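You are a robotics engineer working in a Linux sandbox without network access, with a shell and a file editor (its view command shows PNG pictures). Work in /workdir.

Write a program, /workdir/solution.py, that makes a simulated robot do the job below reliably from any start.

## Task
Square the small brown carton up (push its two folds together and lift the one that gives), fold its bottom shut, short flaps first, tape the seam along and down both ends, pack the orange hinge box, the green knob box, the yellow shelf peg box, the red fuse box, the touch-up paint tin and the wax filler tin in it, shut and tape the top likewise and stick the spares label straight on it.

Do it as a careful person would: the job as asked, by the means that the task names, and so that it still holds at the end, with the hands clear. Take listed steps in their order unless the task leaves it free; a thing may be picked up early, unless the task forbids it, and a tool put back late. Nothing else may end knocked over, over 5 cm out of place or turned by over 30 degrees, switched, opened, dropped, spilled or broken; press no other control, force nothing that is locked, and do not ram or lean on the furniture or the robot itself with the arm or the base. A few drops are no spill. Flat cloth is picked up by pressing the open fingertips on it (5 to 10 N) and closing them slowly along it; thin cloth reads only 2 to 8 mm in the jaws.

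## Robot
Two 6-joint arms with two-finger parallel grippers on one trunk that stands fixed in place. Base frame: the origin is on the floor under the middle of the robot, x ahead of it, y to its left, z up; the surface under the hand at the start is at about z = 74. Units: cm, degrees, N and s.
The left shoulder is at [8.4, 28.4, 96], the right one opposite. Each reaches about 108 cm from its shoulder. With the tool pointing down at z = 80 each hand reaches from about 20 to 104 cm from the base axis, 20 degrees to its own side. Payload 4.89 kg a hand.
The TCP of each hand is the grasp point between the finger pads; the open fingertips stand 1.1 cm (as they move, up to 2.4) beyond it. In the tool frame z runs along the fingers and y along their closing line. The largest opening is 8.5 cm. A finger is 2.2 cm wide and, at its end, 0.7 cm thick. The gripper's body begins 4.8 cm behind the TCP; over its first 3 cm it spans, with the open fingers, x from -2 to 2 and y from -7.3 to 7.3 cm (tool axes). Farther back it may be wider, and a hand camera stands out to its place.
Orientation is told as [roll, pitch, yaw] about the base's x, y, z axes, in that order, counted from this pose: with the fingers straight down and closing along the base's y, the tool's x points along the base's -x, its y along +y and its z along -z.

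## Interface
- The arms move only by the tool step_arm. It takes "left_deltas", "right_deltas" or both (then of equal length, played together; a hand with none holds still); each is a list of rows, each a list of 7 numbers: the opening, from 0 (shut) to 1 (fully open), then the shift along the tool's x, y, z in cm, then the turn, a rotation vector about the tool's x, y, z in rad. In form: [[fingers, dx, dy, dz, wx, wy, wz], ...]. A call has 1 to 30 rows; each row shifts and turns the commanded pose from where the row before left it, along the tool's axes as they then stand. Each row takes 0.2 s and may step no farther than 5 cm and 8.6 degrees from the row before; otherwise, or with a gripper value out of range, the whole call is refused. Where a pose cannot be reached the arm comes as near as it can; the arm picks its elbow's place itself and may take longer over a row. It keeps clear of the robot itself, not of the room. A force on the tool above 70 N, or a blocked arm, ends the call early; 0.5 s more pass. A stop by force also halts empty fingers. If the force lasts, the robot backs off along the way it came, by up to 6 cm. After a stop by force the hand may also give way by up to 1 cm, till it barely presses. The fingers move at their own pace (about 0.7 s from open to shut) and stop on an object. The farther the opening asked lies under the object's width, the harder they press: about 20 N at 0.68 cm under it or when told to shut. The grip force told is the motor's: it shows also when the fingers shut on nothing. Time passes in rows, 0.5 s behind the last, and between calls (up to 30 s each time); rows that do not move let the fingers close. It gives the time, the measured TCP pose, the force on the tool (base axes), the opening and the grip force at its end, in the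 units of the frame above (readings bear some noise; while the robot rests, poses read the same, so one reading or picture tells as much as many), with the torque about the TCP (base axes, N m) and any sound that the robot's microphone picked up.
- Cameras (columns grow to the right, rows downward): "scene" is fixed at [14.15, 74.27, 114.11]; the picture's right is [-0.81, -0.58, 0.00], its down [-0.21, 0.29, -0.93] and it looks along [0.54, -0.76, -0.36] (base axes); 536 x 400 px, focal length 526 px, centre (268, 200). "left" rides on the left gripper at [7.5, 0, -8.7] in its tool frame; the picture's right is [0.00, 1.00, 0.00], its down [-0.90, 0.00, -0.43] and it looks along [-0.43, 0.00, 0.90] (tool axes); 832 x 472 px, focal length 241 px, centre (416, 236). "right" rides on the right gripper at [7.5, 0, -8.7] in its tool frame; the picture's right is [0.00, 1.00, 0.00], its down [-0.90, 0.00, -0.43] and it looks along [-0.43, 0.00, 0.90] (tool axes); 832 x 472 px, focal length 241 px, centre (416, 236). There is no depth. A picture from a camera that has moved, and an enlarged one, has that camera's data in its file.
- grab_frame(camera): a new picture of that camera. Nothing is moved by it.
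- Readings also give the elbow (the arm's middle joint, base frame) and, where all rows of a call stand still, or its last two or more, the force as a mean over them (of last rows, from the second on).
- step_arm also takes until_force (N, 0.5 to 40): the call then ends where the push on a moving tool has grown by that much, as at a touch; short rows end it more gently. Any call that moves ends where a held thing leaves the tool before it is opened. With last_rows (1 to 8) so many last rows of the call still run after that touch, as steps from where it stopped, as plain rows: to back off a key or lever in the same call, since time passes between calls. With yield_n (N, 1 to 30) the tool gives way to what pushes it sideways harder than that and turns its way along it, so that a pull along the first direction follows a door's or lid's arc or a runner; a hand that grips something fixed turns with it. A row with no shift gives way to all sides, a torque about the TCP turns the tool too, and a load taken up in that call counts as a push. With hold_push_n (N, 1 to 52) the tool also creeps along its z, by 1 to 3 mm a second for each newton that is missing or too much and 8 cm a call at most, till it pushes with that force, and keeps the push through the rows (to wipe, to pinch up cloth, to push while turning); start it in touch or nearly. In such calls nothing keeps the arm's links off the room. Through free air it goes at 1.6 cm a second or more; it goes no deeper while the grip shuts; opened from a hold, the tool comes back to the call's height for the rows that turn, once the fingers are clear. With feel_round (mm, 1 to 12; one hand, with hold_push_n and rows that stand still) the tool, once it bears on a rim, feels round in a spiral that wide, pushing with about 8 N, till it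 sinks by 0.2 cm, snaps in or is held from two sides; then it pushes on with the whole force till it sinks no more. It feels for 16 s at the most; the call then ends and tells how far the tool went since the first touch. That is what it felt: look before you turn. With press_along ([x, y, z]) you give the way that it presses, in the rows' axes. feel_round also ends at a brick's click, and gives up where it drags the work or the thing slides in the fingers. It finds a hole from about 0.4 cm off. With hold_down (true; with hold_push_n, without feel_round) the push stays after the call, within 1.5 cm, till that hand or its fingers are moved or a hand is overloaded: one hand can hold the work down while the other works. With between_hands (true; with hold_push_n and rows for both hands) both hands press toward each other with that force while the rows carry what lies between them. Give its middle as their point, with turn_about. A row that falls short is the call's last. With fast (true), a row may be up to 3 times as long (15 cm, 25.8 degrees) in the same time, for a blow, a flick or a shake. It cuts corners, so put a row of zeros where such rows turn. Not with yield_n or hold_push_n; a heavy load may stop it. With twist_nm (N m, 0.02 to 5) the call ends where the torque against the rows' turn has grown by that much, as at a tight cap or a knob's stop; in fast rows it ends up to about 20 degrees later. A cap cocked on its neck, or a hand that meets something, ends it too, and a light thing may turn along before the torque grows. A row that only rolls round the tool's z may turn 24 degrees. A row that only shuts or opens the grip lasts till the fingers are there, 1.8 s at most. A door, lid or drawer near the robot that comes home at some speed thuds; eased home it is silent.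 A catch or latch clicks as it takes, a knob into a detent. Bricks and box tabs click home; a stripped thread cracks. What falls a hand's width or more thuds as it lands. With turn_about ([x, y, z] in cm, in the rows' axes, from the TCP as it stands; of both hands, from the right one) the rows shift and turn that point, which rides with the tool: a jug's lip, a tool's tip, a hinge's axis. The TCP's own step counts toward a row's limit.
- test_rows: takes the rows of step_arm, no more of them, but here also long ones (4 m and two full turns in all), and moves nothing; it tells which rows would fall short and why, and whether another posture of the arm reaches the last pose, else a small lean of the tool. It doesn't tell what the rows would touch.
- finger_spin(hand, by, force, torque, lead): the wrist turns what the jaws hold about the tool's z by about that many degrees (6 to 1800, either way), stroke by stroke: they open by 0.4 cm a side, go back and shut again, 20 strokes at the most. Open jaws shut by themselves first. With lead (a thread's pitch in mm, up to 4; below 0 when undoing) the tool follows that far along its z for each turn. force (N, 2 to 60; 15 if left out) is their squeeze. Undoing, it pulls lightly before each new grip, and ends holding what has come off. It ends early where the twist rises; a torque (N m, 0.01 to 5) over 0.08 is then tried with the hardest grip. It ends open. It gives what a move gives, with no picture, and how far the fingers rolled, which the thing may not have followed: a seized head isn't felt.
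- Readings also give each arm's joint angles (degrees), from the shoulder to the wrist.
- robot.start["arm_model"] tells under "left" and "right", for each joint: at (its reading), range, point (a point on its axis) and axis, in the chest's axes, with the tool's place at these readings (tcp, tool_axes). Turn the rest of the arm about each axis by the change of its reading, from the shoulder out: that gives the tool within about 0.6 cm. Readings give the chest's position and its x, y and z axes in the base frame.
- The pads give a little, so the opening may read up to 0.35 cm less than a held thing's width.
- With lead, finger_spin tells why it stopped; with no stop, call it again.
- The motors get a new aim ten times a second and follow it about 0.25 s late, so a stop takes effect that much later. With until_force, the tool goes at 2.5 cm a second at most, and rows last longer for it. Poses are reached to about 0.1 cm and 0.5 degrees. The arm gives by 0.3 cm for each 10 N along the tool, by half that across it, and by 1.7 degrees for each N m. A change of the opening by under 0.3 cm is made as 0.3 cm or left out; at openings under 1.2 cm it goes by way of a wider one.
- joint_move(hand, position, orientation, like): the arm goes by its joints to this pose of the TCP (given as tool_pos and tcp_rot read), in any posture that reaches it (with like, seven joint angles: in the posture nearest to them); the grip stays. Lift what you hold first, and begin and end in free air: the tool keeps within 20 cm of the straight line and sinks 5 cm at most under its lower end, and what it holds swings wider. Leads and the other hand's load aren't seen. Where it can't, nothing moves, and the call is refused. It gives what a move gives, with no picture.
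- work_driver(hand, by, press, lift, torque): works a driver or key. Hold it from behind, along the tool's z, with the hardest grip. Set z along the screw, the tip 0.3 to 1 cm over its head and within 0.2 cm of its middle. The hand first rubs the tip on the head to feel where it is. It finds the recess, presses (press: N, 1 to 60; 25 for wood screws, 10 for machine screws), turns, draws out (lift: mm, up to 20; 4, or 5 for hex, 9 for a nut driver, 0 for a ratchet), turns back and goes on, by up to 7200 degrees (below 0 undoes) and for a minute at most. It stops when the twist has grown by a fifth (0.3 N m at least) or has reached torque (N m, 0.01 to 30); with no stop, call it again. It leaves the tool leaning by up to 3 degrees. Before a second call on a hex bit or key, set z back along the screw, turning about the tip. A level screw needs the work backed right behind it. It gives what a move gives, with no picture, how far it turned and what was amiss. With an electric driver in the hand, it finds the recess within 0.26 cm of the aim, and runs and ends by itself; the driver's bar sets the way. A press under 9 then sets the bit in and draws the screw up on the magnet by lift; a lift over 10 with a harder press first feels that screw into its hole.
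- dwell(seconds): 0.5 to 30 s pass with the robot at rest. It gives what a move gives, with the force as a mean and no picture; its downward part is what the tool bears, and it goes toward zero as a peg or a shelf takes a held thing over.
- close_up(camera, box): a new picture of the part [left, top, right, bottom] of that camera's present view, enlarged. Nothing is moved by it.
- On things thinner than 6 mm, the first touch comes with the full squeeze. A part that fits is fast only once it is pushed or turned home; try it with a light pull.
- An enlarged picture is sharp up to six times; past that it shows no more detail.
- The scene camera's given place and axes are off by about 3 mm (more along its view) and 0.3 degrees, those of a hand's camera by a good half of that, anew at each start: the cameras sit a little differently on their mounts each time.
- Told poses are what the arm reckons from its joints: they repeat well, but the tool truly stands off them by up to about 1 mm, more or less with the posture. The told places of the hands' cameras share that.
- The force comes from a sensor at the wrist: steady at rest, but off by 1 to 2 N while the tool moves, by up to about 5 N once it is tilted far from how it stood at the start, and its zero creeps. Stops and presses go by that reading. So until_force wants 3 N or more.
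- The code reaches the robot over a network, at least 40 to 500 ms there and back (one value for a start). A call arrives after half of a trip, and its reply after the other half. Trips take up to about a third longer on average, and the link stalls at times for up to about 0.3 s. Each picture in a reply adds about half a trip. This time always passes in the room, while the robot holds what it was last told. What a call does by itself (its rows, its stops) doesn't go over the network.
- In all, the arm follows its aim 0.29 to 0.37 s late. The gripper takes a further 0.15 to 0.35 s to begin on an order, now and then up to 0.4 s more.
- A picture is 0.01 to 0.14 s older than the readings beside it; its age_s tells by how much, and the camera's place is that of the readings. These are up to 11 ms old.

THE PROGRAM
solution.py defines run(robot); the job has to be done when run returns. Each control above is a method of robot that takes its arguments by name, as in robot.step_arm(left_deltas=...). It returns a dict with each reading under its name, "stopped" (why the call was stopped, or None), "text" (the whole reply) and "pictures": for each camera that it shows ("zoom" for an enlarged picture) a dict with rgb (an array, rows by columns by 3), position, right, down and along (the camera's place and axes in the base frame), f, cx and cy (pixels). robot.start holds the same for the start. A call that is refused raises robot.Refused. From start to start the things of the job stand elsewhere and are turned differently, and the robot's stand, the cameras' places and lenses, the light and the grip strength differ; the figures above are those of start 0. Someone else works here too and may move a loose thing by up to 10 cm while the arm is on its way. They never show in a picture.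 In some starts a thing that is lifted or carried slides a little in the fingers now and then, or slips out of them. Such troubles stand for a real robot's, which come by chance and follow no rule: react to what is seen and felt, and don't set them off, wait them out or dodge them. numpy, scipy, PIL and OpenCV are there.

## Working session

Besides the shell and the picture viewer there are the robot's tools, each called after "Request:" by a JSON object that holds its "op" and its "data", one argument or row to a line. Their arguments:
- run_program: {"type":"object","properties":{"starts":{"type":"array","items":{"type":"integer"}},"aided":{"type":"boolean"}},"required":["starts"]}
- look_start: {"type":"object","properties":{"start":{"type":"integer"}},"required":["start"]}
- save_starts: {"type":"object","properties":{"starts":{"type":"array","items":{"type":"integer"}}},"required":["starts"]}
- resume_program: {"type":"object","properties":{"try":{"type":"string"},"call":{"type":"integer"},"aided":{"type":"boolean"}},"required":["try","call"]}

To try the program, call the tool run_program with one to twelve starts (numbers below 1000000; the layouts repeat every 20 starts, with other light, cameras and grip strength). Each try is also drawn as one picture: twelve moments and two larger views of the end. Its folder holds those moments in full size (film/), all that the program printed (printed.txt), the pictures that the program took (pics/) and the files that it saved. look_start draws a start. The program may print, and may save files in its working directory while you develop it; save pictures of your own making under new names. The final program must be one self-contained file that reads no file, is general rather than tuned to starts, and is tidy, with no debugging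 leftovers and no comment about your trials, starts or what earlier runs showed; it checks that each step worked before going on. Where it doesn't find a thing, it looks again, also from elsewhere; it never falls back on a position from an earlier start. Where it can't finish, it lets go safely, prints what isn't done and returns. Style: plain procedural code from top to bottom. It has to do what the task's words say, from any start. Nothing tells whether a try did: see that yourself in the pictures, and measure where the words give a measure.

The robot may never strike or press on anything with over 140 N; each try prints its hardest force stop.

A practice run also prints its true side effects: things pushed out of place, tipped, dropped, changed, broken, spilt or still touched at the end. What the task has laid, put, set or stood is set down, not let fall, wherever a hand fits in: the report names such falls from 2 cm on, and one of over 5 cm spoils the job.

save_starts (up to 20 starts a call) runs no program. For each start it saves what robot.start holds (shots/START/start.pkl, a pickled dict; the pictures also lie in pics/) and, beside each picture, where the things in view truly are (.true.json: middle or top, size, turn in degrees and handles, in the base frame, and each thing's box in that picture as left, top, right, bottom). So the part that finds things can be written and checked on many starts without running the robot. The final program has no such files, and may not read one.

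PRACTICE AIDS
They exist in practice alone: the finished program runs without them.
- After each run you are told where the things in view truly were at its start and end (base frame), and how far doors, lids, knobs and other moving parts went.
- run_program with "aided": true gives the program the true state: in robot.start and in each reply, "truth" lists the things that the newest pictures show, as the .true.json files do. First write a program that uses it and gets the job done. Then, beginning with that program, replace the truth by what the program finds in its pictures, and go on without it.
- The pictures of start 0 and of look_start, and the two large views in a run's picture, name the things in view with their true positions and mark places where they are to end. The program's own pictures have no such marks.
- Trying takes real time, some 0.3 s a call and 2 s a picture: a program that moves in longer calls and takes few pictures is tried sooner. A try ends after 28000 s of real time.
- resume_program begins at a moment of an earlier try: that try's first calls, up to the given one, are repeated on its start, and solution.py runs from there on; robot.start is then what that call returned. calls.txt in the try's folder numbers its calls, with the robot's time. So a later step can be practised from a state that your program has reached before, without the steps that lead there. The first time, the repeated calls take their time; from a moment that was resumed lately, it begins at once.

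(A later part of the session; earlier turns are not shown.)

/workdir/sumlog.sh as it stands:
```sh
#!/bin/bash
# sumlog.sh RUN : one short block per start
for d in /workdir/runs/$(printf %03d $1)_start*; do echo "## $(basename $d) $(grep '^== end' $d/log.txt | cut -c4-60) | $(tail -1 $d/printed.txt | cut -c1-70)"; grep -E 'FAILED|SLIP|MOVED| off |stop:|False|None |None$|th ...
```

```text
truly, at the start (base frame, cm): small brown carton middle [72.7, 13.1, 74.2], turned -71.0 degrees; orange hinge box middle [103.3, 40.7, 75.8], turned 70.0 degrees; small brown carton inside top [68.5, 11.7, 81.6], turned -71.0 degrees; green knob box middle [87.3, 49.6, 75.8], turned -103.0 degrees; yellow shelf peg box middle [101.4, 28.6, 75.3], turned -38.0 degrees; red fuse box middle [87.7, 39.5, 75.4], turned 60.0 degrees; touch-up paint tin middle [88.1, 21.2, 76.0], turned 104.0 degrees; wax filler tin middle [66.6, 44.7, 75.2], turned 143.0 degrees; spares label middle [73.1, -43.2, 81.5], turned -95.0 degrees; small brown carton back bottom flap middle [69.1, -3.4, 75.1], turned to 0.0 degrees (shut 90.0, open 0.0); small brown carton front bottom flap middle [64.4, 10.3, 74.2], turned to 0.0 degrees (shut 90.0, open 0.0); small brown carton left bottom flap middle [63.8, 13.5, 74.8], turned to 0.0 degrees (shut 90.0, open 0.0); small brown carton back wall middle [77.4, -0.7, 75.1], turned to 178.0 degrees (shut 90.0, open 0.0); small brown carton left wall middle [71.7, 16.2, 74.8], turned to 2.0 degrees (shut 90.0, open 0.0); small brown carton back top flap middle [85.7, 2.1, 75.1], turned to 0.0 degrees (shut 90.0, open 0.0); blue tape gun middle [83.4, -22.5, 76.9], turned 13.0 degrees
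truly, at the end (base frame, cm): small brown carton middle [64.7, 2.9, 79.3], turned 90.0 degrees; orange hinge box middle [103.9, 40.6, 75.8], turned 73.0 degrees; small brown carton inside top [72.1, 2.9, 74.8], turned 90.0 degrees; green knob box middle [87.3, 49.6, 75.8], turned -103.0 degrees; yellow shelf peg box middle [74.0, -4.6, 76.0], turned -90.0 degrees; red fuse box middle [87.7, 39.5, 75.4], turned 60.0 degrees; touch-up paint tin middle [88.1, 21.2, 76.0], turned 104.0 degrees; wax filler tin middle [72.4, 10.4, 75.9], turned -127.0 degrees; spares label middle [73.1, -43.2, 81.5], turned -95.0 degrees; small brown carton left top flap middle [72.1, -7.7, 87.6], turned to 0.0 degrees (shut 90.0, open 0.0); small brown carton back top flap middle [79.6, 3.0, 88.0], turned to 0.0 degrees (shut 90.0, open 0.0); small brown carton front top flap middle [64.8, 2.9, 88.0], turned to 1.3 degrees (shut 90.0, open 0.0); small brown carton left wall middle [72.1, -7.7, 79.2], turned to 89.7 degrees (shut 90.0, open 0.0); blue tape gun middle [83.5, -22.6, 76.9], turned 13.0 degrees
truly, parts that move: small brown carton back bottom flap turns from 90 (shut) to 0 (open) degrees: 0 at the start, 0 to 90.3 on the way, 89.9 at the end; small brown carton front bottom flap turns from 90 (shut) to 0 (open) degrees: 0 at the start, 0 to 90.3 on the way, 90 at the end; small brown carton left bottom flap turns from 90 (shut) to 0 (open) degrees: 0 at the start, 0 to 154.2 on the way, 89.7 at the end; small brown carton back wall turns from 90 (shut) to 0 (open) degrees: 178 at the start, 45 to 178 on the way, 90.3 at the end; small brown carton left wall turns from 90 (shut) to 0 (open) degrees: 2 at the start, 2 to 135 on the way, 89.7 at the end; small brown carton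 back top flap turns from 90 (shut) to 0 (open) degrees: 0 at the start, 0 to 1.3 on the way, 0 at the end; small brown carton left top flap turns from 90 (shut) to 0 (open) degrees: 0 at the start, 0 to 0 on the way, 0 at the end; small brown carton right top flap turns from 90 (shut) to 0 (open) degrees: -0 at the start, -0 to -0 on the way, -0 at the end
Trouble at the step 'pack it': the orange hinge box could not be picked up.
Trouble at the step 'pack it': the orange hinge box could not be picked up.
Trouble at the step 'pack it': the orange hinge box could not be picked up.
Not done: pack it; fold the top shut; tape the top; stick the label on.

start 6: the program ran to its end; ended at 852 s after 433 calls; force stops 0; side effects: spares paint on the floor; picture: runs/052_start6/film.png
truly, at the start (base frame, cm): small brown carton middle [67.1, 20.9, 74.2], turned -77.0 degrees; orange hinge box middle [65.2, 51.3, 75.8], turned 40.0 degrees; small brown carton inside top [62.8, 19.9, 81.6], turned -77.0 degrees; green knob box middle [87.7, 30.8, 75.8], turned 20.0 degrees; yellow shelf peg box middle [80.5, 43.9, 75.3], turned -73.0 degrees; red fuse box middle [66.7, 36.1, 75.4], turned -10.0 degrees; touch-up paint tin middle [55.9, 44.1, 76.0], turned -96.0 degrees; wax filler tin middle [81.2, 58.7, 75.2], turned 90.0 degrees; spares label middle [61.5, -30.6, 81.5], turned -129.0 degrees; small brown carton back bottom flap middle [61.7, 4.9, 75.1], turned to 0.0 degrees (shut 90.0, open 0.0); small brown carton front bottom flap middle [58.6, 19.0, 74.2], turned to 0.0 degrees (shut 90.0, open 0.0); small brown carton left bottom flap middle [58.2, 22.3, 74.8], turned to 0.0 degrees (shut 90.0, open 0.0); small brown carton back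 wall middle [70.3, 6.8, 75.1], turned to 178.0 degrees (shut 90.0, open 0.0); small brown carton left wall middle [66.4, 24.1, 74.8], turned to 2.0 degrees (shut 90.0, open 0.0); blue tape gun middle [69.2, -16.1, 76.9], turned 2.0 degrees
truly, at the end (base frame, cm): small brown carton middle [55.7, 7.6, 79.2], turned 90.0 degrees; orange hinge box middle [59.5, 7.0, 76.5], turned -89.0 degrees; small brown carton inside top [63.1, 7.6, 74.8], turned 90.0 degrees; green knob box middle [66.1, 7.3, 76.4], turned -93.0 degrees; yellow shelf peg box middle [64.8, 0.0, 76.0], turned 180.0 degrees; red fuse box middle [66.6, 7.2, 79.6], turned -90.0 degrees; wax filler tin middle [62.9, 14.6, 75.9], turned 177.0 degrees; spares label middle [61.5, -30.6, 81.5], turned -129.0 degrees; small brown carton left top flap middle [63.2, -3.2, 87.6], turned to -0.0 degrees (shut 90.0, open 0.0); small brown carton back top flap middle [70.5, 7.4, 88.0], turned to 0.4 degrees (shut 90.0, open 0.0); small brown carton front top flap middle [55.7, 7.6, 88.0], turned to 0.8 degrees (shut 90.0, open 0.0); small brown carton right top flap middle [63.0, 18.2, 87.6], turned to 0.0 degrees (shut 90.0, open 0.0); small brown carton left wall middle [63.2, -3.2, 79.2], turned to 90.8 degrees (shut 90.0, open 0.0); blue tape gun middle [69.4, -16.1, 76.9], turned 2.0 degrees; small brown carton back wall middle [70.5, 7.4, 79.2], turned to 89.2 degrees (shut 90.0, open 0.0)
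truly, parts that move: small brown carton back bottom flap turns from 90 (shut) to 0 (open) degrees: 0 at the start, 0 to 90.3 on the way, 90.3 at the end; small brown carton front bottom flap turns from 90 (shut) to 0 (open) degrees: 0 at the start, 0 to 90.4 on the way, 90.3 at the end; small brown carton left bottom flap turns from 90 (shut) to 0 (open) degrees: 0 at the start, 0 to 165.2 on the way, 89.9 at the end; small brown carton back wall turns from 90 (shut) to 0 (open) degrees: 178 at the start, 45 to 178 on the way, 89.2 at the end; small brown carton left wall turns from 90 (shut) to 0 (open) degrees: 2 at the start, 2 to 135 on the way, 90.8 at the end; small brown carton left top flap turns from 90 (shut) to 0 (open) degrees: 0 at the start, 0 to 0 on the way, -0 at the end; small brown carton back top flap turns from 90 (shut) to 0 (open) degrees: 0 at the start, 0 to 0.6 on the way, 0.4 at the end; small brown carton front top flap turns from 90 (shut) to 0 (open) degrees: 0 at the start, 0 to 1.4 on the way, 0.8 at the end
Trouble at the step 'pack it': the touch-up paint tin could not be picked up.
Trouble at the step 'pack it': the touch-up paint tin could not be picked up.
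Trouble at the step 'pack it': the touch-up paint tin could not be picked up.
Not done: pack it; fold the top shut; tape the top; stick the label on.

start 8: the program ran to its end; ended at 547 s after 338 calls; force stops 1, the hardest at 98 N; side effects: none; picture: runs/052_start8/film.png
truly, at the start (base frame, cm): small brown carton middle [61.6, 12.3, 74.2], turned -70.0 degrees; orange hinge box middle [83.7, 29.5, 75.8], turned -4.0 degrees; small brown carton inside top [57.4, 10.8, 81.6], turned -70.0 degrees; green knob box middle [72.1, 40.7, 75.8], turned -144.0 degrees; yellow shelf peg box middle [73.3, 31.9, 75.3], turned 74.0 degrees; red fuse box middle [78.5, 18.7, 75.4], turned 141.0 degrees; touch-up paint tin middle [92.0, 39.8, 76.0], turned 67.0 degrees; wax filler tin middle [61.3, 35.8, 75.2], turned 28.0 degrees; spares label middle [72.8, -48.5, 81.5], turned -118.0 degrees; small brown carton left wall middle [60.4, 15.4, 74.8], turned to 2.0 degrees (shut 90.0, open 0.0); small brown carton back bottom flap middle [58.3, -4.3, 75.1], turned to 0.0 degrees (shut 90.0, open 0.0); small brown carton left bottom flap middle [52.6, 12.5, 74.8], turned to 0.0 degrees (shut 90.0, open 0.0); small brown carton left top flap middle [68.3, 18.3, 74.8], turned to 0.0 degrees (shut 90.0, open 0.0); small brown carton back wall middle [66.6, -1.3, 75.1], turned to 178.0 degrees (shut 90.0, open 0.0); small brown carton front bottom flap middle [53.3, 9.3, 74.2], turned to 0.0 degrees (shut 90.0, open 0.0); small brown carton front top flap middle [69.8, 15.3, 74.2], turned to 0.0 degrees (shut 90.0, open 0.0)
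truly, at the end (base frame, cm): small brown carton middle [70.5, 4.0, 86.4], turned 91.0 degrees; orange hinge box middle [83.7, 29.5, 75.8], turned -4.0 degrees; small brown carton inside top [63.1, 3.9, 90.9], turned 91.0 degrees; green knob box middle [72.1, 40.7, 75.8], turned -144.0 degrees; yellow shelf peg box middle [73.3, 31.9, 75.3], turned 74.0 degrees; red fuse box middle [78.5, 18.7, 75.4], turned 141.0 degrees; touch-up paint tin middle [92.0, 39.8, 76.0], turned 67.0 degrees; wax filler tin middle [61.3, 35.8, 75.2], turned 28.0 degrees; spares label middle [72.8, -48.6, 81.5], turned -118.0 degrees; small brown carton left bottom flap middle [63.2, -3.1, 90.7], turned to 96.0 degrees (shut 90.0, open 0.0); small brown carton right bottom flap middle [63.0, 10.9, 91.1], turned to 90.0 degrees (shut 90.0, open 0.0); small brown carton left wall middle [63.2, -6.8, 86.4], turned to 89.6 degrees (shut 90.0, open 0.0); small brown carton back bottom flap middle [59.3, 3.9, 91.4], turned to 90.3 degrees (shut 90.0, open 0.0); small brown carton front bottom flap middle [66.8, 3.9, 91.4], turned to 90.3 degrees (shut 90.0, open 0.0); small brown carton right wall middle [62.9, 14.6, 86.4], turned to 89.6 degrees (shut 90.0, open 0.0); small brown carton back wall middle [55.6, 3.8, 86.4], turned to 90.4 degrees (shut 90.0, open 0.0)
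truly, parts that move: small brown carton left wall turns from 90 (shut) to 0 (open) degrees: 2 at the start, 2 to 135 on the way, 89.6 at the end; small brown carton back bottom flap turns from 90 (shut) to 0 (open) degrees: 0 at the start, 0 to 90.3 on the way, 90.3 at the end; small brown carton left bottom flap turns from 90 (shut) to 0 (open) degrees: 0 at the start, 0 to 172 on the way, 96 at the end; small brown carton left top flap turns from 90 (shut) to 0 (open) degrees: 0 at the start, 0 to 0.7 on the way, 0.7 at the end; small brown carton back wall turns from 90 (shut) to 0 (open) degrees: 178 at the start, 45 to 178 on the way, 90.4 at the end; small brown carton front bottom flap turns from 90 (shut) to 0 (open) degrees: 0 at the start, 0 to 90.3 on the way, 90.3 at the end; small brown carton front top flap turns from 90 (shut) to 0 (open) degrees: 0 at the start, 0 to 1.2 on the way, 0.7 at the end; small brown carton back top flap turns from 90 (shut) to 0 (open) degrees: 0 at the start, 0 to 1.2 on the way, 1.1 at the end
Trouble at the step 'tape the bottom': a hand did not get to its place (stopped in row 1 (right hand): the force on the tool passed its limit at 98 N (the readings are from after the stop); the commanded pose is now the measured one).
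Trouble at the step 'tape the bottom': the tape gun could not be picked up.
Trouble at the step 'tape the bottom': the tape gun could not be picked up.
Not done: tape the bottom; stand it upright; pack it; fold the top shut; tape the top; stick the label on.

start 9: the program ran to its end; ended at 845 s after 427 calls; force stops 0; side effects: spares paint on the floor; picture: runs/052_start9/film.png
truly, at the start (base frame, cm): small brown carton middle [68.5, 10.2, 74.2], turned -90.0 degrees; orange hinge box middle [60.4, 40.9, 75.8], turned -101.0 degrees; small brown carton inside top [64.0, 10.2, 81.6], turned -90.0 degrees; green knob box middle [89.0, 30.9, 75.8], turned -44.0 degrees; yellow shelf peg box middle [55.1, 26.2, 75.3], turned -156.0 degrees; red fuse box middle [73.9, 25.6, 75.4], turned 44.0 degrees; touch-up paint tin middle [74.0, 43.2, 76.0], turned -168.0 degrees; wax filler tin middle [75.6, 35.8, 75.2], turned 65.0 degrees; spares label middle [74.2, -39.5, 81.5], turned -90.0 degrees; small brown carton back bottom flap middle [59.7, -4.3, 75.1], turned to 0.0 degrees (shut 90.0, open 0.0); small brown carton right bottom flap middle [60.1, -7.5, 74.4], turned to -0.0 degrees (shut 90.0, open 0.0); small brown carton back wall middle [68.5, -4.3, 75.1], turned to 178.0 degrees (shut 90.0, open 0.0); small brown carton left bottom flap middle [60.1, 13.5, 74.8], turned to 0.0 degrees (shut 90.0, open 0.0); small brown carton front bottom flap middle [59.7, 10.2, 74.2], turned to 0.0 degrees (shut 90.0, open 0.0); small brown carton left wall middle [68.5, 13.5, 74.8], turned to 2.0 degrees (shut 90.0, open 0.0); small brown carton back top flap middle [77.3, -4.3, 75.1], turned to 0.0 degrees (shut 90.0, open 0.0)
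truly, at the end (base frame, cm): small brown carton middle [55.8, 2.8, 79.2], turned 91.0 degrees; orange hinge box middle [59.9, 2.9, 76.5], turned 91.0 degrees; small brown carton inside top [63.2, 2.9, 74.8], turned 91.0 degrees; green knob box middle [67.0, 2.9, 76.4], turned -90.0 degrees; yellow shelf peg box middle [65.1, -4.3, 76.0], turned -180.0 degrees; red fuse box middle [66.7, 3.0, 79.6], turned -90.0 degrees; wax filler tin middle [63.5, 10.5, 75.9], turned -174.0 degrees; spares label middle [74.2, -39.5, 81.5], turned -90.0 degrees; small brown carton left top flap middle [63.4, -7.7, 87.6], turned to 0.0 degrees (shut 90.0, open 0.0); small brown carton back top flap middle [70.6, 3.0, 88.0], turned to 0.2 degrees (shut 90.0, open 0.0); small brown carton front top flap middle [55.8, 2.8, 88.0], turned to 0.7 degrees (shut 90.0, open 0.0); small brown carton right top flap middle [63.1, 13.6, 87.6], turned to -0.0 degrees (shut 90.0, open 0.0); small brown carton left wall middle [63.4, -7.7, 79.2], turned to 89.8 degrees (shut 90.0, open 0.0); small brown carton back wall middle [70.7, 3.0, 79.2], turned to 90.2 degrees (shut 90.0, open 0.0); blue tape gun middle [71.5, -25.2, 76.9], turned 2.0 degrees
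truly, parts that move: small brown carton back bottom flap turns from 90 (shut) to 0 (open) degrees: 0 at the start, 0 to 90.3 on the way, 90.2 at the end; small brown carton right bottom flap turns from 90 (shut) to 0 (open) degrees: -0 at the start, -0 to 171.8 on the way, 89.9 at the end; small brown carton back wall turns from 90 (shut) to 0 (open) degrees: 178 at the start, 45 to 178 on the way, 90.2 at the end; small brown carton left bottom flap turns from 90 (shut) to 0 (open) degrees: 0 at the start, 0 to 155.2 on the way, 89.9 at the end; small brown carton front bottom flap turns from 90 (shut) to 0 (open) degrees: 0 at the start, 0 to 90.3 on the way, 90.2 at the end; small brown carton left wall turns from 90 (shut) to 0 (open) degrees: 2 at the start, 2 to 135 on the way, 89.8 at the end; small brown carton back top flap turns from 90 (shut) to 0 (open) degrees: 0 at the start, 0 to 1 on the way, 0.2 at the end; small brown carton left top flap turns from 90 (shut) to 0 (open) degrees: 0 at the start, 0 to 0 on the way, 0 at the end
Trouble at the step 'pack it': the touch-up paint tin could not be picked up.
Trouble at the step 'pack it': the touch-up paint tin could not be picked up.
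Trouble at the step 'pack it': the touch-up paint tin could not be picked up.
Not done: pack it; fold the top shut; tape the top; stick the label on.

start 11: the program ran to its end; ended at 1403 s after 657 calls; force stops 0; side effects: none; picture: runs/052_start11/film.png
truly, at the start (base frame, cm): small brown carton middle [72.1, 3.6, 74.2], turned -83.0 degrees; orange hinge box middle [69.3, 29.6, 75.8], turned -65.0 degrees; small brown carton inside top [67.7, 3.1, 81.6], turned -83.0 degrees; green knob box middle [87.6, 36.4, 75.8], turned -102.0 degrees; yellow shelf peg box middle [79.6, 38.3, 75.3], turned 142.0 degrees; red fuse box middle [98.0, 27.5, 75.4], turned 36.0 degrees; touch-up paint tin middle [88.8, 22.5, 76.0], turned -40.0 degrees; wax filler tin middle [98.6, 17.3, 75.2], turned -92.0 degrees; spares label middle [93.6, -47.8, 81.5], turned -75.0 degrees; small brown carton back bottom flap middle [65.1, -11.8, 75.1], turned to 0.0 degrees (shut 90.0, open 0.0); small brown carton back wall middle [73.8, -10.8, 75.1], turned to 178.0 degrees (shut 90.0, open 0.0); small brown carton back top flap middle [82.5, -9.7, 75.1], turned to 0.0 degrees (shut 90.0, open 0.0); small brown carton front bottom flap middle [63.4, 2.6, 74.2], turned to 0.0 degrees (shut 90.0, open 0.0); blue tape gun middle [84.6, -31.7, 76.9], turned -6.0 degrees; small brown carton left bottom flap middle [63.4, 5.9, 74.8], turned to 0.0 degrees (shut 90.0, open 0.0); small brown carton left wall middle [71.7, 6.9, 74.8], turned to 2.0 degrees (shut 90.0, open 0.0)
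truly, at the end (base frame, cm): small brown carton middle [79.8, 2.9, 79.2], turned -90.0 degrees; spares label middle [68.7, 2.9, 84.5], turned 0.0 degrees; small brown carton right top flap middle [72.5, -4.1, 83.9], turned to 89.9 degrees (shut 90.0, open 0.0); small brown carton left top flap middle [72.3, 9.9, 83.9], turned to 89.9 degrees (shut 90.0, open 0.0); small brown carton front top flap middle [76.1, 2.9, 84.3], turned to 90.2 degrees (shut 90.0, open 0.0); small brown carton back top flap middle [68.6, 3.0, 84.3], turned to 90.3 degrees (shut 90.0, open 0.0); small brown carton right wall middle [72.4, -7.7, 79.2], turned to 90.6 degrees (shut 90.0, open 0.0); small brown carton left wall middle [72.3, 13.6, 79.2], turned to 90.6 degrees (shut 90.0, open 0.0); small brown carton back wall middle [64.9, 3.0, 79.2], turned to 89.4 degrees (shut 90.0, open 0.0); blue tape gun middle [84.9, -31.5, 76.9], turned -7.0 degrees
truly, parts that move: small brown carton back bottom flap turns from 90 (shut) to 0 (open) degrees: 0 at the start, 0 to 90.3 on the way, 90 at the end; small brown carton back wall turns from 90 (shut) to 0 (open) degrees: 178 at the start, 45 to 178 on the way, 89.4 at the end; small brown carton back top flap turns from 90 (shut) to 0 (open) degrees: 0 at the start, 0 to 90.3 on the way, 90.3 at the end; small brown carton front bottom flap turns from 90 (shut) to 0 (open) degrees: 0 at the start, 0 to 90.3 on the way, 90 at the end; small brown carton left bottom flap turns from 90 (shut) to 0 (open) degrees: 0 at the start, 0 to 155 on the way, 89.7 at the end; small brown carton left wall turns from 90 (shut) to 0 (open) degrees: 2 at the start, 2 to 135 on the way, 90.6 at the end; small brown carton left top flap turns from 90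 (shut) to 0 (open) degrees: 0 at the start, 0 to 153.1 on the way, 89.9 at the end; small brown carton right wall turns from 90 (shut) to 0 (open) degrees: 2 at the start, 2 to 135 on the way, 90.6 at the end
The carton is packed, taped and labelled.

start 12: the program ran to its end; ended at 1258 s after 679 calls; force stops 0; side effects: none; picture: runs/052_start12/film.png
truly, at the start (base frame, cm): small brown carton middle [60.5, 1.1, 74.2], turned -105.0 degrees; orange hinge box middle [58.0, 44.4, 75.8], turned 56.0 degrees; small brown carton inside top [56.2, 2.3, 81.6], turned -105.0 degrees; green knob box middle [78.7, 26.2, 75.8], turned -70.0 degrees; yellow shelf peg box middle [75.6, 36.0, 75.3], turned -41.0 degrees; red fuse box middle [65.7, 22.1, 75.4], turned 33.0 degrees; touch-up paint tin middle [81.9, 10.3, 76.0], turned -94.0 degrees; wax filler tin middle [62.3, 31.2, 75.2], turned 149.0 degrees; spares label middle [81.1, -45.9, 81.5], turned -69.0 degrees; small brown carton back top flap middle [65.1, -15.2, 75.1], turned to 0.0 degrees (shut 90.0, open 0.0); small brown carton back wall middle [56.7, -12.9, 75.1], turned to 178.0 degrees (shut 90.0, open 0.0); blue tape gun middle [70.3, -28.4, 76.9], turned 0.0 degrees; small brown carton back bottom flap middle [48.3, -10.5, 75.1], turned to 0.0 degrees (shut 90.0, open 0.0); small brown carton right bottom flap middle [47.8, -13.8, 74.4], turned to -0.0 degrees (shut 90.0, open 0.0); small brown carton front top flap middle [69.0, -1.2, 74.2], turned to 0.0 degrees (shut 90.0, open 0.0); small brown carton left top flap middle [69.5, 2.0, 74.8], turned to 0.0 degrees (shut 90.0, open 0.0)
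truly, at the end (base frame, cm): small brown carton middle [70.5, 3.0, 79.2], turned -90.0 degrees; spares label middle [59.4, 2.8, 84.5], turned 0.0 degrees; small brown carton left top flap middle [62.9, 10.1, 83.9], turned to 89.9 degrees (shut 90.0, open 0.0); small brown carton right top flap middle [63.2, -3.9, 83.9], turned to 89.9 degrees (shut 90.0, open 0.0); small brown carton back top flap middle [59.3, 3.2, 84.3], turned to 90.2 degrees (shut 90.0, open 0.0); small brown carton front top flap middle [66.8, 3.0, 84.3], turned to 90.1 degrees (shut 90.0, open 0.0); small brown carton left wall middle [63.0, 13.8, 79.2], turned to 90.9 degrees (shut 90.0, open 0.0); small brown carton right wall middle [63.1, -7.6, 79.2], turned to 90.9 degrees (shut 90.0, open 0.0); small brown carton back wall middle [55.6, 3.2, 79.2], turned to 89.1 degrees (shut 90.0, open 0.0); blue tape gun middle [70.3, -28.5, 76.9], turned 0.0 degrees; carton leaflet middle [98.5, -6.7, 87.3], turned -94.0 degrees
truly, parts that move: small brown carton back top flap turns from 90 (shut) to 0 (open) degrees: 0 at the start, 0 to 90.3 on the way, 90.2 at the end; small brown carton back wall turns from 90 (shut) to 0 (open) degrees: 178 at the start, 45 to 178 on the way, 89.1 at the end; small brown carton back bottom flap turns from 90 (shut) to 0 (open) degrees: 0 at the start, 0 to 90.3 on the way, 90 at the end; small brown carton right bottom flap turns from 90 (shut) to 0 (open) degrees: -0 at the start, -0 to 162.7 on the way, 89.7 at the end; small brown carton front top flap turns from 90 (shut) to 0 (open) degrees: 0 at the start, -0.1 to 90.3 on the way, 90.1 at the end; small brown carton left top flap turns from 90 (shut) to 0 (open) degrees: 0 at the start, 0 to 153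 on the way, 89.9 at the end; small brown carton left wall turns from 90 (shut) to 0 (open) degrees: 2 at the start, 2 to 135 on the way, 90.9 at the end; small brown carton left bottom flap turns from 90 (shut) to 0 (open) degrees: 0 at the start, 0 to 163.1 on the way, 89.7 at the end
The carton is packed, taped and labelled.

start 13: the program ran to its end; ended at 1294 s after 601 calls; force stops 0; side effects: none; picture: runs/052_start13/film.png
truly, at the start (base frame, cm): small brown carton middle [75.7, 15.8, 74.2], turned -64.0 degrees; orange hinge box middle [92.5, 55.6, 75.8], turned -13.0 degrees; small brown carton inside top [71.7, 13.9, 81.6], turned -64.0 degrees; green knob box middle [78.0, 38.7, 75.8], turned -25.0 degrees; yellow shelf peg box middle [93.4, 21.1, 75.3], turned -13.0 degrees; red fuse box middle [92.7, 29.6, 75.4], turned -66.0 degrees; touch-up paint tin middle [65.8, 32.4, 76.0], turned -48.0 degrees; wax filler tin middle [90.1, 46.5, 75.2], turned -169.0 degrees; spares label middle [94.5, -33.6, 81.5], turned -100.0 degrees; blue tape gun middle [79.6, -18.5, 76.9], turned -9.0 degrees; small brown carton back bottom flap middle [74.2, -1.0, 75.1], turned to 0.0 degrees (shut 90.0, open 0.0); small brown carton back wall middle [82.1, 2.8, 75.1], turned to 178.0 degrees (shut 90.0, open 0.0); small brown carton front bottom flap middle [67.8, 12.0, 74.2], turned to 0.0 degrees (shut 90.0, open 0.0); small brown carton left bottom flap middle [66.7, 15.1, 74.8], turned to 0.0 degrees (shut 90.0, open 0.0); small brown carton back top flap middle [89.9, 6.7, 75.1], turned to 0.0 degrees (shut 90.0, open 0.0); small brown carton left wall middle [74.2, 18.8, 74.8], turned to 2.0 degrees (shut 90.0, open 0.0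)
truly, at the end (base frame, cm): small brown carton middle [79.4, 4.3, 79.2], turned -89.0 degrees; spares label middle [68.7, 4.0, 84.5], turned 2.0 degrees; small brown carton left top flap middle [71.8, 11.3, 83.9], turned to 89.9 degrees (shut 90.0, open 0.0); small brown carton right top flap middle [72.2, -2.6, 83.9], turned to 89.9 degrees (shut 90.0, open 0.0); small brown carton front top flap middle [75.7, 4.2, 84.3], turned to 90.1 degrees (shut 90.0, open 0.0); small brown carton back top flap middle [68.2, 4.5, 84.3], turned to 90.3 degrees (shut 90.0, open 0.0); small brown carton left wall middle [71.8, 15.0, 79.2], turned to 91.6 degrees (shut 90.0, open 0.0); small brown carton right wall middle [72.2, -6.3, 79.2], turned to 91.6 degrees (shut 90.0, open 0.0); small brown carton back wall middle [64.6, 4.4, 79.2], turned to 88.4 degrees (shut 90.0, open 0.0); blue tape gun middle [79.9, -18.6, 76.9], turned -10.0 degrees
truly, parts that move: small brown carton back bottom flap turns from 90 (shut) to 0 (open) degrees: 0 at the start, 0 to 90.4 on the way, 90 at the end; small brown carton back wall turns from 90 (shut) to 0 (open) degrees: 178 at the start, 45 to 178 on the way, 88.4 at the end; small brown carton front bottom flap turns from 90 (shut) to 0 (open) degrees: 0 at the start, 0 to 90.4 on the way, 90 at the end; small brown carton left bottom flap turns from 90 (shut) to 0 (open) degrees: 0 at the start, 0 to 162.9 on the way, 89.7 at the end; small brown carton back top flap turns from 90 (shut) to 0 (open) degrees: 0 at the start, 0 to 90.3 on the way, 90.3 at the end; small brown carton left wall turns from 90 (shut) to 0 (open) degrees: 2 at the start, 2 to 135 on the way, 91.6 at the end; small brown carton left top flap turns from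 90 (shut) to 0 (open) degrees: 0 at the start, 0 to 153.1 on the way, 89.9 at the end; small brown carton front top flap turns from 90 (shut) to 0 (open) degrees: 0 at the start, 0 to 90.3 on the way, 90.1 at the end
The carton is packed, taped and labelled.

start 14: the program ran to its end; ended at 1215 s after 714 calls; force stops 0; side effects: none; picture: runs/052_start14/film.png
truly, at the start (base frame, cm): small brown carton middle [68.5, 19.4, 74.2], turned -75.0 degrees; orange hinge box middle [92.6, 39.8, 75.8], turned -120.0 degrees; small brown carton inside top [64.2, 18.2, 81.6], turned -75.0 degrees; green knob box middle [75.1, 46.4, 75.8], turned 102.0 degrees; yellow shelf peg box middle [68.5, 38.7, 75.3], turned 5.0 degrees; red fuse box middle [89.1, 22.3, 75.4], turned 97.0 degrees; touch-up paint tin middle [81.3, 37.6, 76.0], turned -142.0 degrees; wax filler tin middle [88.2, 55.5, 75.2], turned 39.0 degrees; spares label middle [66.3, -30.7, 81.5], turned -103.0 degrees; blue tape gun middle [74.1, -15.3, 76.9], turned 3.0 degrees; small brown carton back bottom flap middle [63.8, 3.1, 75.1], turned to 0.0 degrees (shut 90.0, open 0.0); small brown carton back wall middle [72.2, 5.4, 75.1], turned to 178.0 degrees (shut 90.0, open 0.0); label dispenser middle [67.7, -31.1, 77.7], turned -103.0 degrees; small brown carton back top flap middle [80.7, 7.7, 75.1], turned to 0.0 degrees (shut 90.0, open 0.0); small brown carton left bottom flap middle [59.5, 20.4, 74.8], turned to 0.0 degrees (shut 90.0, open 0.0); small brown carton front bottom flap middle [60.0, 17.1, 74.2], turned to 0.0 degrees (shut 90.0, open 0.0)
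truly, at the end (base frame, cm): small brown carton middle [70.5, 7.4, 79.2], turned -89.0 degrees; spares label middle [59.5, 7.0, 84.5], turned 1.0 degrees; small brown carton left top flap middle [62.9, 14.3, 83.9], turned to 90.0 degrees (shut 90.0, open 0.0); small brown carton right top flap middle [63.1, 0.4, 83.9], turned to 90.0 degrees (shut 90.0, open 0.0); small brown carton back top flap middle [59.3, 7.4, 84.3], turned to 90.3 degrees (shut 90.0, open 0.0); small brown carton front top flap middle [66.8, 7.3, 84.3], turned to 90.2 degrees (shut 90.0, open 0.0); small brown carton left wall middle [62.9, 18.0, 79.2], turned to 90.3 degrees (shut 90.0, open 0.0); small brown carton right wall middle [63.1, -3.3, 79.2], turned to 90.3 degrees (shut 90.0, open 0.0); small brown carton back wall middle [55.6, 7.3, 79.2], turned to 89.7 degrees (shut 90.0, open 0.0); blue tape gun middle [73.7, -15.4, 76.9], turned 2.0 degrees; label dispenser middle [67.7, -31.1, 77.7], turned -103.0 degrees
truly, parts that move: small brown carton back bottom flap turns from 90 (shut) to 0 (open) degrees: 0 at the start, 0 to 90.3 on the way, 90 at the end; small brown carton back wall turns from 90 (shut) to 0 (open) degrees: 178 at the start, 45 to 178 on the way, 89.7 at the end; small brown carton back top flap turns from 90 (shut) to 0 (open) degrees: 0 at the start, 0 to 90.3 on the way, 90.3 at the end; small brown carton left bottom flap turns from 90 (shut) to 0 (open) degrees: 0 at the start, 0 to 160.3 on the way, 89.7 at the end; small brown carton front bottom flap turns from 90 (shut) to 0 (open) degrees: 0 at the start, 0 to 90.3 on the way, 90 at the end; small brown carton left wall turns from 90 (shut) to 0 (open) degrees: 2 at the start, 2 to 135 on the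 way, 90.3 at the end; small brown carton left top flap turns from 90 (shut) to 0 (open) degrees: 0 at the start, 0 to 152.9 on the way, 90 at the end; small brown carton right bottom flap turns from 90 (shut) to 0 (open) degrees: -0 at the start, -0 to 167.1 on the way, 89.9 at the end
The carton is packed, taped and labelled.

start 15: the program ran to its end; ended at 1328 s after 593 calls; force stops 0; side effects: none; picture: runs/052_start15/film.png
truly, at the start (base frame, cm): small brown carton middle [79.6, 13.4, 74.2], turned -105.0 degrees; orange hinge box middle [77.4, 58.9, 75.8], turned 129.0 degrees; small brown carton inside top [75.3, 14.5, 81.6], turned -105.0 degrees; green knob box middle [85.3, 44.8, 75.8], turned 113.0 degrees; yellow shelf peg box middle [91.5, 34.7, 75.3], turned 86.0 degrees; red fuse box middle [99.2, 44.5, 75.4], turned 85.0 degrees; touch-up paint tin middle [93.6, 55.7, 76.0], turned 7.0 degrees; wax filler tin middle [77.2, 35.8, 75.2], turned -39.0 degrees; spares label middle [76.8, -34.4, 81.5], turned -76.0 degrees; small brown carton right bottom flap middle [66.8, -1.5, 74.4], turned to -0.0 degrees (shut 90.0, open 0.0); small brown carton back bottom flap middle [67.3, 1.7, 75.1], turned to 0.0 degrees (shut 90.0, open 0.0); small brown carton back wall middle [75.7, -0.6, 75.1], turned to 178.0 degrees (shut 90.0, open 0.0); small brown carton back top flap middle [84.1, -2.9, 75.1], turned to 0.0 degrees (shut 90.0, open 0.0); small brown carton front bottom flap middle [71.1, 15.7, 74.2], turned to 0.0 degrees (shut 90.0, open 0.0); small brown carton left bottom flap middle [72.4, 18.7, 74.8], turned to 0.0 degrees (shut 90.0, open 0.0); blue tape gun middle [86.1, -19.0, 76.9], turned 5.0 degrees
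truly, at the end (base frame, cm): small brown carton middle [79.6, 3.1, 79.2], turned -90.0 degrees; spares label middle [68.7, 2.9, 84.5], turned 1.0 degrees; small brown carton right top flap middle [72.3, -3.8, 83.9], turned to 89.9 degrees (shut 90.0, open 0.0); small brown carton left top flap middle [72.0, 10.2, 83.9], turned to 89.9 degrees (shut 90.0, open 0.0); small brown carton front top flap middle [75.9, 3.1, 84.3], turned to 90.1 degrees (shut 90.0, open 0.0); small brown carton back top flap middle [68.4, 3.4, 84.3], turned to 90.3 degrees (shut 90.0, open 0.0); small brown carton right wall middle [72.2, -7.4, 79.2], turned to 91.3 degrees (shut 90.0, open 0.0); small brown carton left wall middle [72.1, 13.9, 79.2], turned to 91.3 degrees (shut 90.0, open 0.0); small brown carton back wall middle [64.7, 3.4, 79.2], turned to 88.7 degrees (shut 90.0, open 0.0); blue tape gun middle [86.3, -19.3, 76.9], turned 4.0 degrees; label dispenser middle [78.2, -34.0, 77.7], turned -76.0 degrees
truly, parts that move: small brown carton right bottom flap turns from 90 (shut) to 0 (open) degrees: -0 at the start, -0 to 170.5 on the way, 89.7 at the end; small brown carton back bottom flap turns from 90 (shut) to 0 (open) degrees: 0 at the start, 0 to 90.3 on the way, 90 at the end; small brown carton back wall turns from 90 (shut) to 0 (open) degrees: 178 at the start, 45 to 178 on the way, 88.7 at the end; small brown carton back top flap turns from 90 (shut) to 0 (open) degrees: 0 at the start, 0 to 90.3 on the way, 90.3 at the end; small brown carton front bottom flap turns from 90 (shut) to 0 (open) degrees: 0 at the start, 0 to 90.3 on the way, 90 at the end; small brown carton left bottom flap turns from 90 (shut) to 0 (open) degrees: 0 at the start, 0 to 155.6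 on the way, 89.7 at the end; small brown carton left wall turns from 90 (shut) to 0 (open) degrees: 2 at the start, 2 to 135 on the way, 91.3 at the end; small brown carton left top flap turns from 90 (shut) to 0 (open) degrees: 0 at the start, 0 to 153.2 on the way, 89.9 at the end
The carton is packed, taped and labelled.
```

```bash
cd /workdir; ./sumlog.sh 52 110 9
```

```text
## 052_start1 end (call 623, clock 1180, real 1571)  | The carton is packed, taped and labelled.
  #226 see_item ora None
  #228 see_item ora None
  #230 see_item ora None
   #239 SLIP stopped in row 4 (left hand): the held thing left  90.1,35.7,82.9
  #244 put_in wax False
## 052_start11 end (call 657, clock 1403, real 1772)  | The carton is packed, taped and labelled.
   #269 SLIP stopped in row 4 (left hand): the held thing left  69.3,29.4,83.6
  #274 put_in ora False
   #283 SLIP stopped in row 4 (left hand): the held thing left  69.2,29.4,83.5
  #288 put_in ora False
   #317 SLIP stopped in row 4 (left hand): the held thing left  87.6,36.4,93.3
  #320 put_in gre False
   #347 SLIP stopped in row 6 (left hand): the held thing left  95.2,27.6,100.1
   #347 heard: thud
## 052_start12 end (call 679, clock 1258, real 1743)  | The carton is packed, taped and labelled.
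  #234 see_item ora None
  #236 see_item ora None
  #238 see_item ora None
   #260 MOVED yellow shelf peg box [75.6, 36.0, 75.3] [81.2, 35.9, 75.3]
   #261 MOVED yellow shelf peg box [81.2, 35.9, 75.3] [83.4, 35.8, 75.3]
== 9 stick the label on (call 594, clock 1126, real 1568) {'left': (34, 'j3', 450), 'right': (9, 'j6', 585)}
## 052_start13 end (call 601, clock 1294, real 1710)  | The carton is packed, taped and labelled.
   #5 right off 0.96 F 0.2,-0.1,0.7
   #6 right off 0.79 F 0.2,0.2,0.9
== 2 stand it bottom up (call 31, clock 70, real 90) {'left': (61, 'j3', 27), 'right': (-1, 'j3', 5)}
## 052_start14 end (call 714, clock 1215, real 1652)  | The carton is packed, taped and labelled.
  #21 see_carton 69.16,16.93,14.97 CMOVED share 0.68 true c 68.6,19.1,74.2 y-75.0 t0 bbf=0 bw=102 btf=0 lw=78 
   #248 MOVED wax filler tin [88.2, 55.5, 75.2] [85.5, 51.8, 75.2]
   #249 MOVED wax filler tin [85.5, 51.8, 75.2] [83.4, 48.8, 75.2]
## 052_start15 end (call 593, clock 1328, real 1709)  | The carton is packed, taped and labelled.
## 052_start2 end (call 622, clock 1145, real 1555)  | The carton is packed, taped and labelled.
## 052_start4 end (call 627, clock 1094, real 1488)  | The carton is packed, taped and labelled.
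== 5 stand it upright (call 220, clock 383, real 535) {'left': (38, 'j3', 133), 'right': (8, 'j6', 211)}
## 052_start5 end (call 441, clock 749, real 876)  | Not done: pack it; fold the top shut; tape the top; stick the label on
FAILED #323 Failed('the orange hinge box could not be picked up')
FAILED #380 Failed('the orange hinge box could not be picked up')
FAILED #437 Failed('the orange hinge box could not be picked up')
## 052_start6 end (call 433, clock 852, real 1023)  | Not done: pack it; fold the top shut; tape the top; stick the label on
  #255 see_item tou None
  #257 see_item tou None
  #259 see_item tou None
   #288 SLIP stopped in row 8 (left hand): the held thing left  72.2,21.7,100.0
   #288 heard: thud
  #289 put_in yel False
   #367 SLIP stopped in row 9 (left hand): the held thing left  58.8,19.3,99.9
   #367 heard: thud, thud
   #368 heard: thud, thud, thud, thud
## 052_start8 end (call 338, clock 547, real 697)  | Not done: tape the bottom; stand it upright; pack it; fold the top shu
   #171 SLIP stopped in row 1 (right hand): the held thing left 62.7,-29.8,97.8
   #225 right off 2.42 F 0.0,-2.5,55.8
   #226 stop: stopped in row 1 (right hand): the force on the tool passed 
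FAILED #226 Failed('a hand did not get to its place (stopped in row 1 (right hand): the force on the tool pass
  #233 see_carton 62.97,3.69,1.10 CMOVED share 0.86 true c 70.5,4.0,86.4 y91.0 t90 lw=90 bbf=90 lbf=96 bw=90 f
  #236 see_gun None true {'handles': [[68.7, -36.8, 77.2]], 'yaw': 111.0}
  #240 see_gun None true {'handles': [[68.7, -36.8, 77.2]], 'yaw': 111.0}
  #243 see_gun None true {'handles': [[68.7, -36.8, 77.2]], 'yaw': 111.0}
  #247 see_gun None true {'handles': [[68.7, -36.8, 77.2]], 'yaw': 111.0}
## 052_start9 end (call 427, clock 845, real 1007)  | Not done: pack it; fold the top shut; tape the top; stick the label on
  #244 see_item yel None
  #246 see_item yel None
  #248 see_item yel None
   #294 SLIP stopped in row 4 (left hand): the held thing left  60.4,41.0,93.2
  #297 put_in ora False
   #361 SLIP stopped in row 7 (left hand): the held thing left  66.9,21.0,100.0
   #361 heard: thud
   #362 heard: thud, thud, thud
   #363 MOVED touch-up paint tin [28.5, -60.3, 2.3] [27.3, -63.4, 2.3]
```

```bash
cd /workdir && awk '/#16[0-9]/{p=1} p' runs/052_start8/log.txt | head -24 | cut -c1-150; echo; awk '/== 6/{p=1} p' runs/052_start5/log.txt | grep -v see_carton | sed -n '14,24p' | cut -c1-110; echo; grep -E -A5 'SLIP' runs/052_start11/log.txt runs/052_start6/log.txt runs/052_start9/log.txt -h | grep -E 'see_item|SLIP|take_item' | cut -c1-110 | head -40
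```

```text
  #161 sight_gun True lean 34.0 {'tilt': 90}
  #164 hold_shut -0.6,-2.0,15.2 z -0.97
   #171 SLIP stopped in row 1 (right hand): the held thing left 62.7,-29.8,97.8
  #174 hold_shut -1.4,1.3,16.5 z -1.05
  #221 tape_stroke roller 0.57,-2.69,0.00
   #225 right off 2.42 F 0.0,-2.5,55.8
   #226 stop: stopped in row 1 (right hand): the force on the tool passed 
FAILED #226 Failed('a hand did not get to its place (stopped in row 1 (right hand): the force on the tool passed its limit at 98 N (the readings are f
== 4 tape the bottom (call 230, clock 412, real 554) 
  #233 see_carton 62.97,3.69,1.10 CMOVED share 0.86 true c 70.5,4.0,86.4 y91.0 t90 lw=90 bbf=90 lbf=96 bw=90 fbf=90 rbf=90 rw=90
  #233 tape_shows False
  #236 see_gun None true {'handles': [[68.7, -36.8, 77.2]], 'yaw': 111.0}
  #240 see_gun None true {'handles': [[68.7, -36.8, 77.2]], 'yaw': 111.0}
  #243 see_gun None true {'handles': [[68.7, -36.8, 77.2]], 'yaw': 111.0}
  #247 see_gun None true {'handles': [[68.7, -36.8, 77.2]], 'yaw': 111.0}
  #250 see_gun None true {'handles': [[68.7, -36.8, 77.2]], 'yaw': 111.0}
  #254 see_gun None true {'handles': [[68.7, -36.8, 77.2]], 'yaw': 111.0}
  #257 see_gun None true {'handles': [[68.7, -36.8, 77.2]], 'yaw': 111.0}
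  #261 see_gun None true {'handles': [[68.7, -36.8, 77.2]], 'yaw': 111.0}
  #264 see_gun None true {'handles': [[68.7, -36.8, 77.2]], 'yaw': 111.0}
  #268 see_gun None true {'handles': [[68.7, -36.8, 77.2]], 'yaw': 111.0}
  #271 see_gun None true {'handles': [[68.7, -36.8, 77.2]], 'yaw': 111.0}
  #275 see_gun None true {'handles': [[68.7, -36.8, 77.2]], 'yaw': 111.0}
  #278 see_gun None true {'handles': [[68.7, -36.8, 77.2]], 'yaw': 111.0}

  #272 lower 0.00 F 0.3,1.0,0.1
  #275 put_in yel True
  #279 see_item ora err -0.18,-0.01,0.47
  #287 see_item ora err -0.13,-0.03,-0.25
  #295 see_item ora err -0.19,0.01,-0.15
  #303 see_item ora err -0.18,-0.08,-0.15
  #311 see_item ora err -0.13,-0.04,-0.07
  #319 see_item ora err -0.16,-0.06,0.12
FAILED #323 Failed('the orange hinge box could not be picked up')
== 6 pack it (call 327, clock 576, real 725) 
  #333 see_item ora err 0.09,0.17,0.90

   #269 SLIP stopped in row 4 (left hand): the held thing left  69.3,29.4,83.6
  #270 take_item ora span 5.0 w 0.00 suits True
  #276 see_item ora err -0.01,-0.03,-0.59
  #279 see_item ora err -0.04,-0.13,-0.43
   #283 SLIP stopped in row 4 (left hand): the held thing left  69.2,29.4,83.5
  #284 take_item ora span 5.0 w 0.00 suits True
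  #290 see_item ora err 0.01,0.05,-0.28
  #293 see_item ora err 0.03,-0.06,-0.01
   #317 SLIP stopped in row 4 (left hand): the held thing left  87.6,36.4,93.3
  #322 see_item gre err 0.01,-0.12,-0.47
  #325 see_item gre err -0.09,-0.10,-0.59
  #329 take_item gre span 3.6 w 3.55 suits True
   #347 SLIP stopped in row 6 (left hand): the held thing left  95.2,27.6,100.1
  #351 see_item red err -0.15,-0.07,1.00
  #354 see_item red err 0.03,-0.06,0.10
  #358 take_item red span 3.0 w 2.94 suits False
   #288 SLIP stopped in row 8 (left hand): the held thing left  72.2,21.7,100.0
  #291 see_item yel err 0.06,-0.30,-0.08
  #294 see_item yel err -0.07,-0.11,-0.03
  #298 take_item yel span 5.5 w 5.40 suits True
   #367 SLIP stopped in row 9 (left hand): the held thing left  58.8,19.3,99.9
  #371 see_item tou None
  #373 see_item tou None
   #294 SLIP stopped in row 4 (left hand): the held thing left  60.4,41.0,93.2
  #299 see_item ora err -0.07,-0.10,-0.66
  #302 see_item ora err -0.05,-0.02,-0.38
  #306 take_item ora span 5.0 w 4.92 suits True
   #361 SLIP stopped in row 7 (left hand): the held thing left  66.9,21.0,100.0
```

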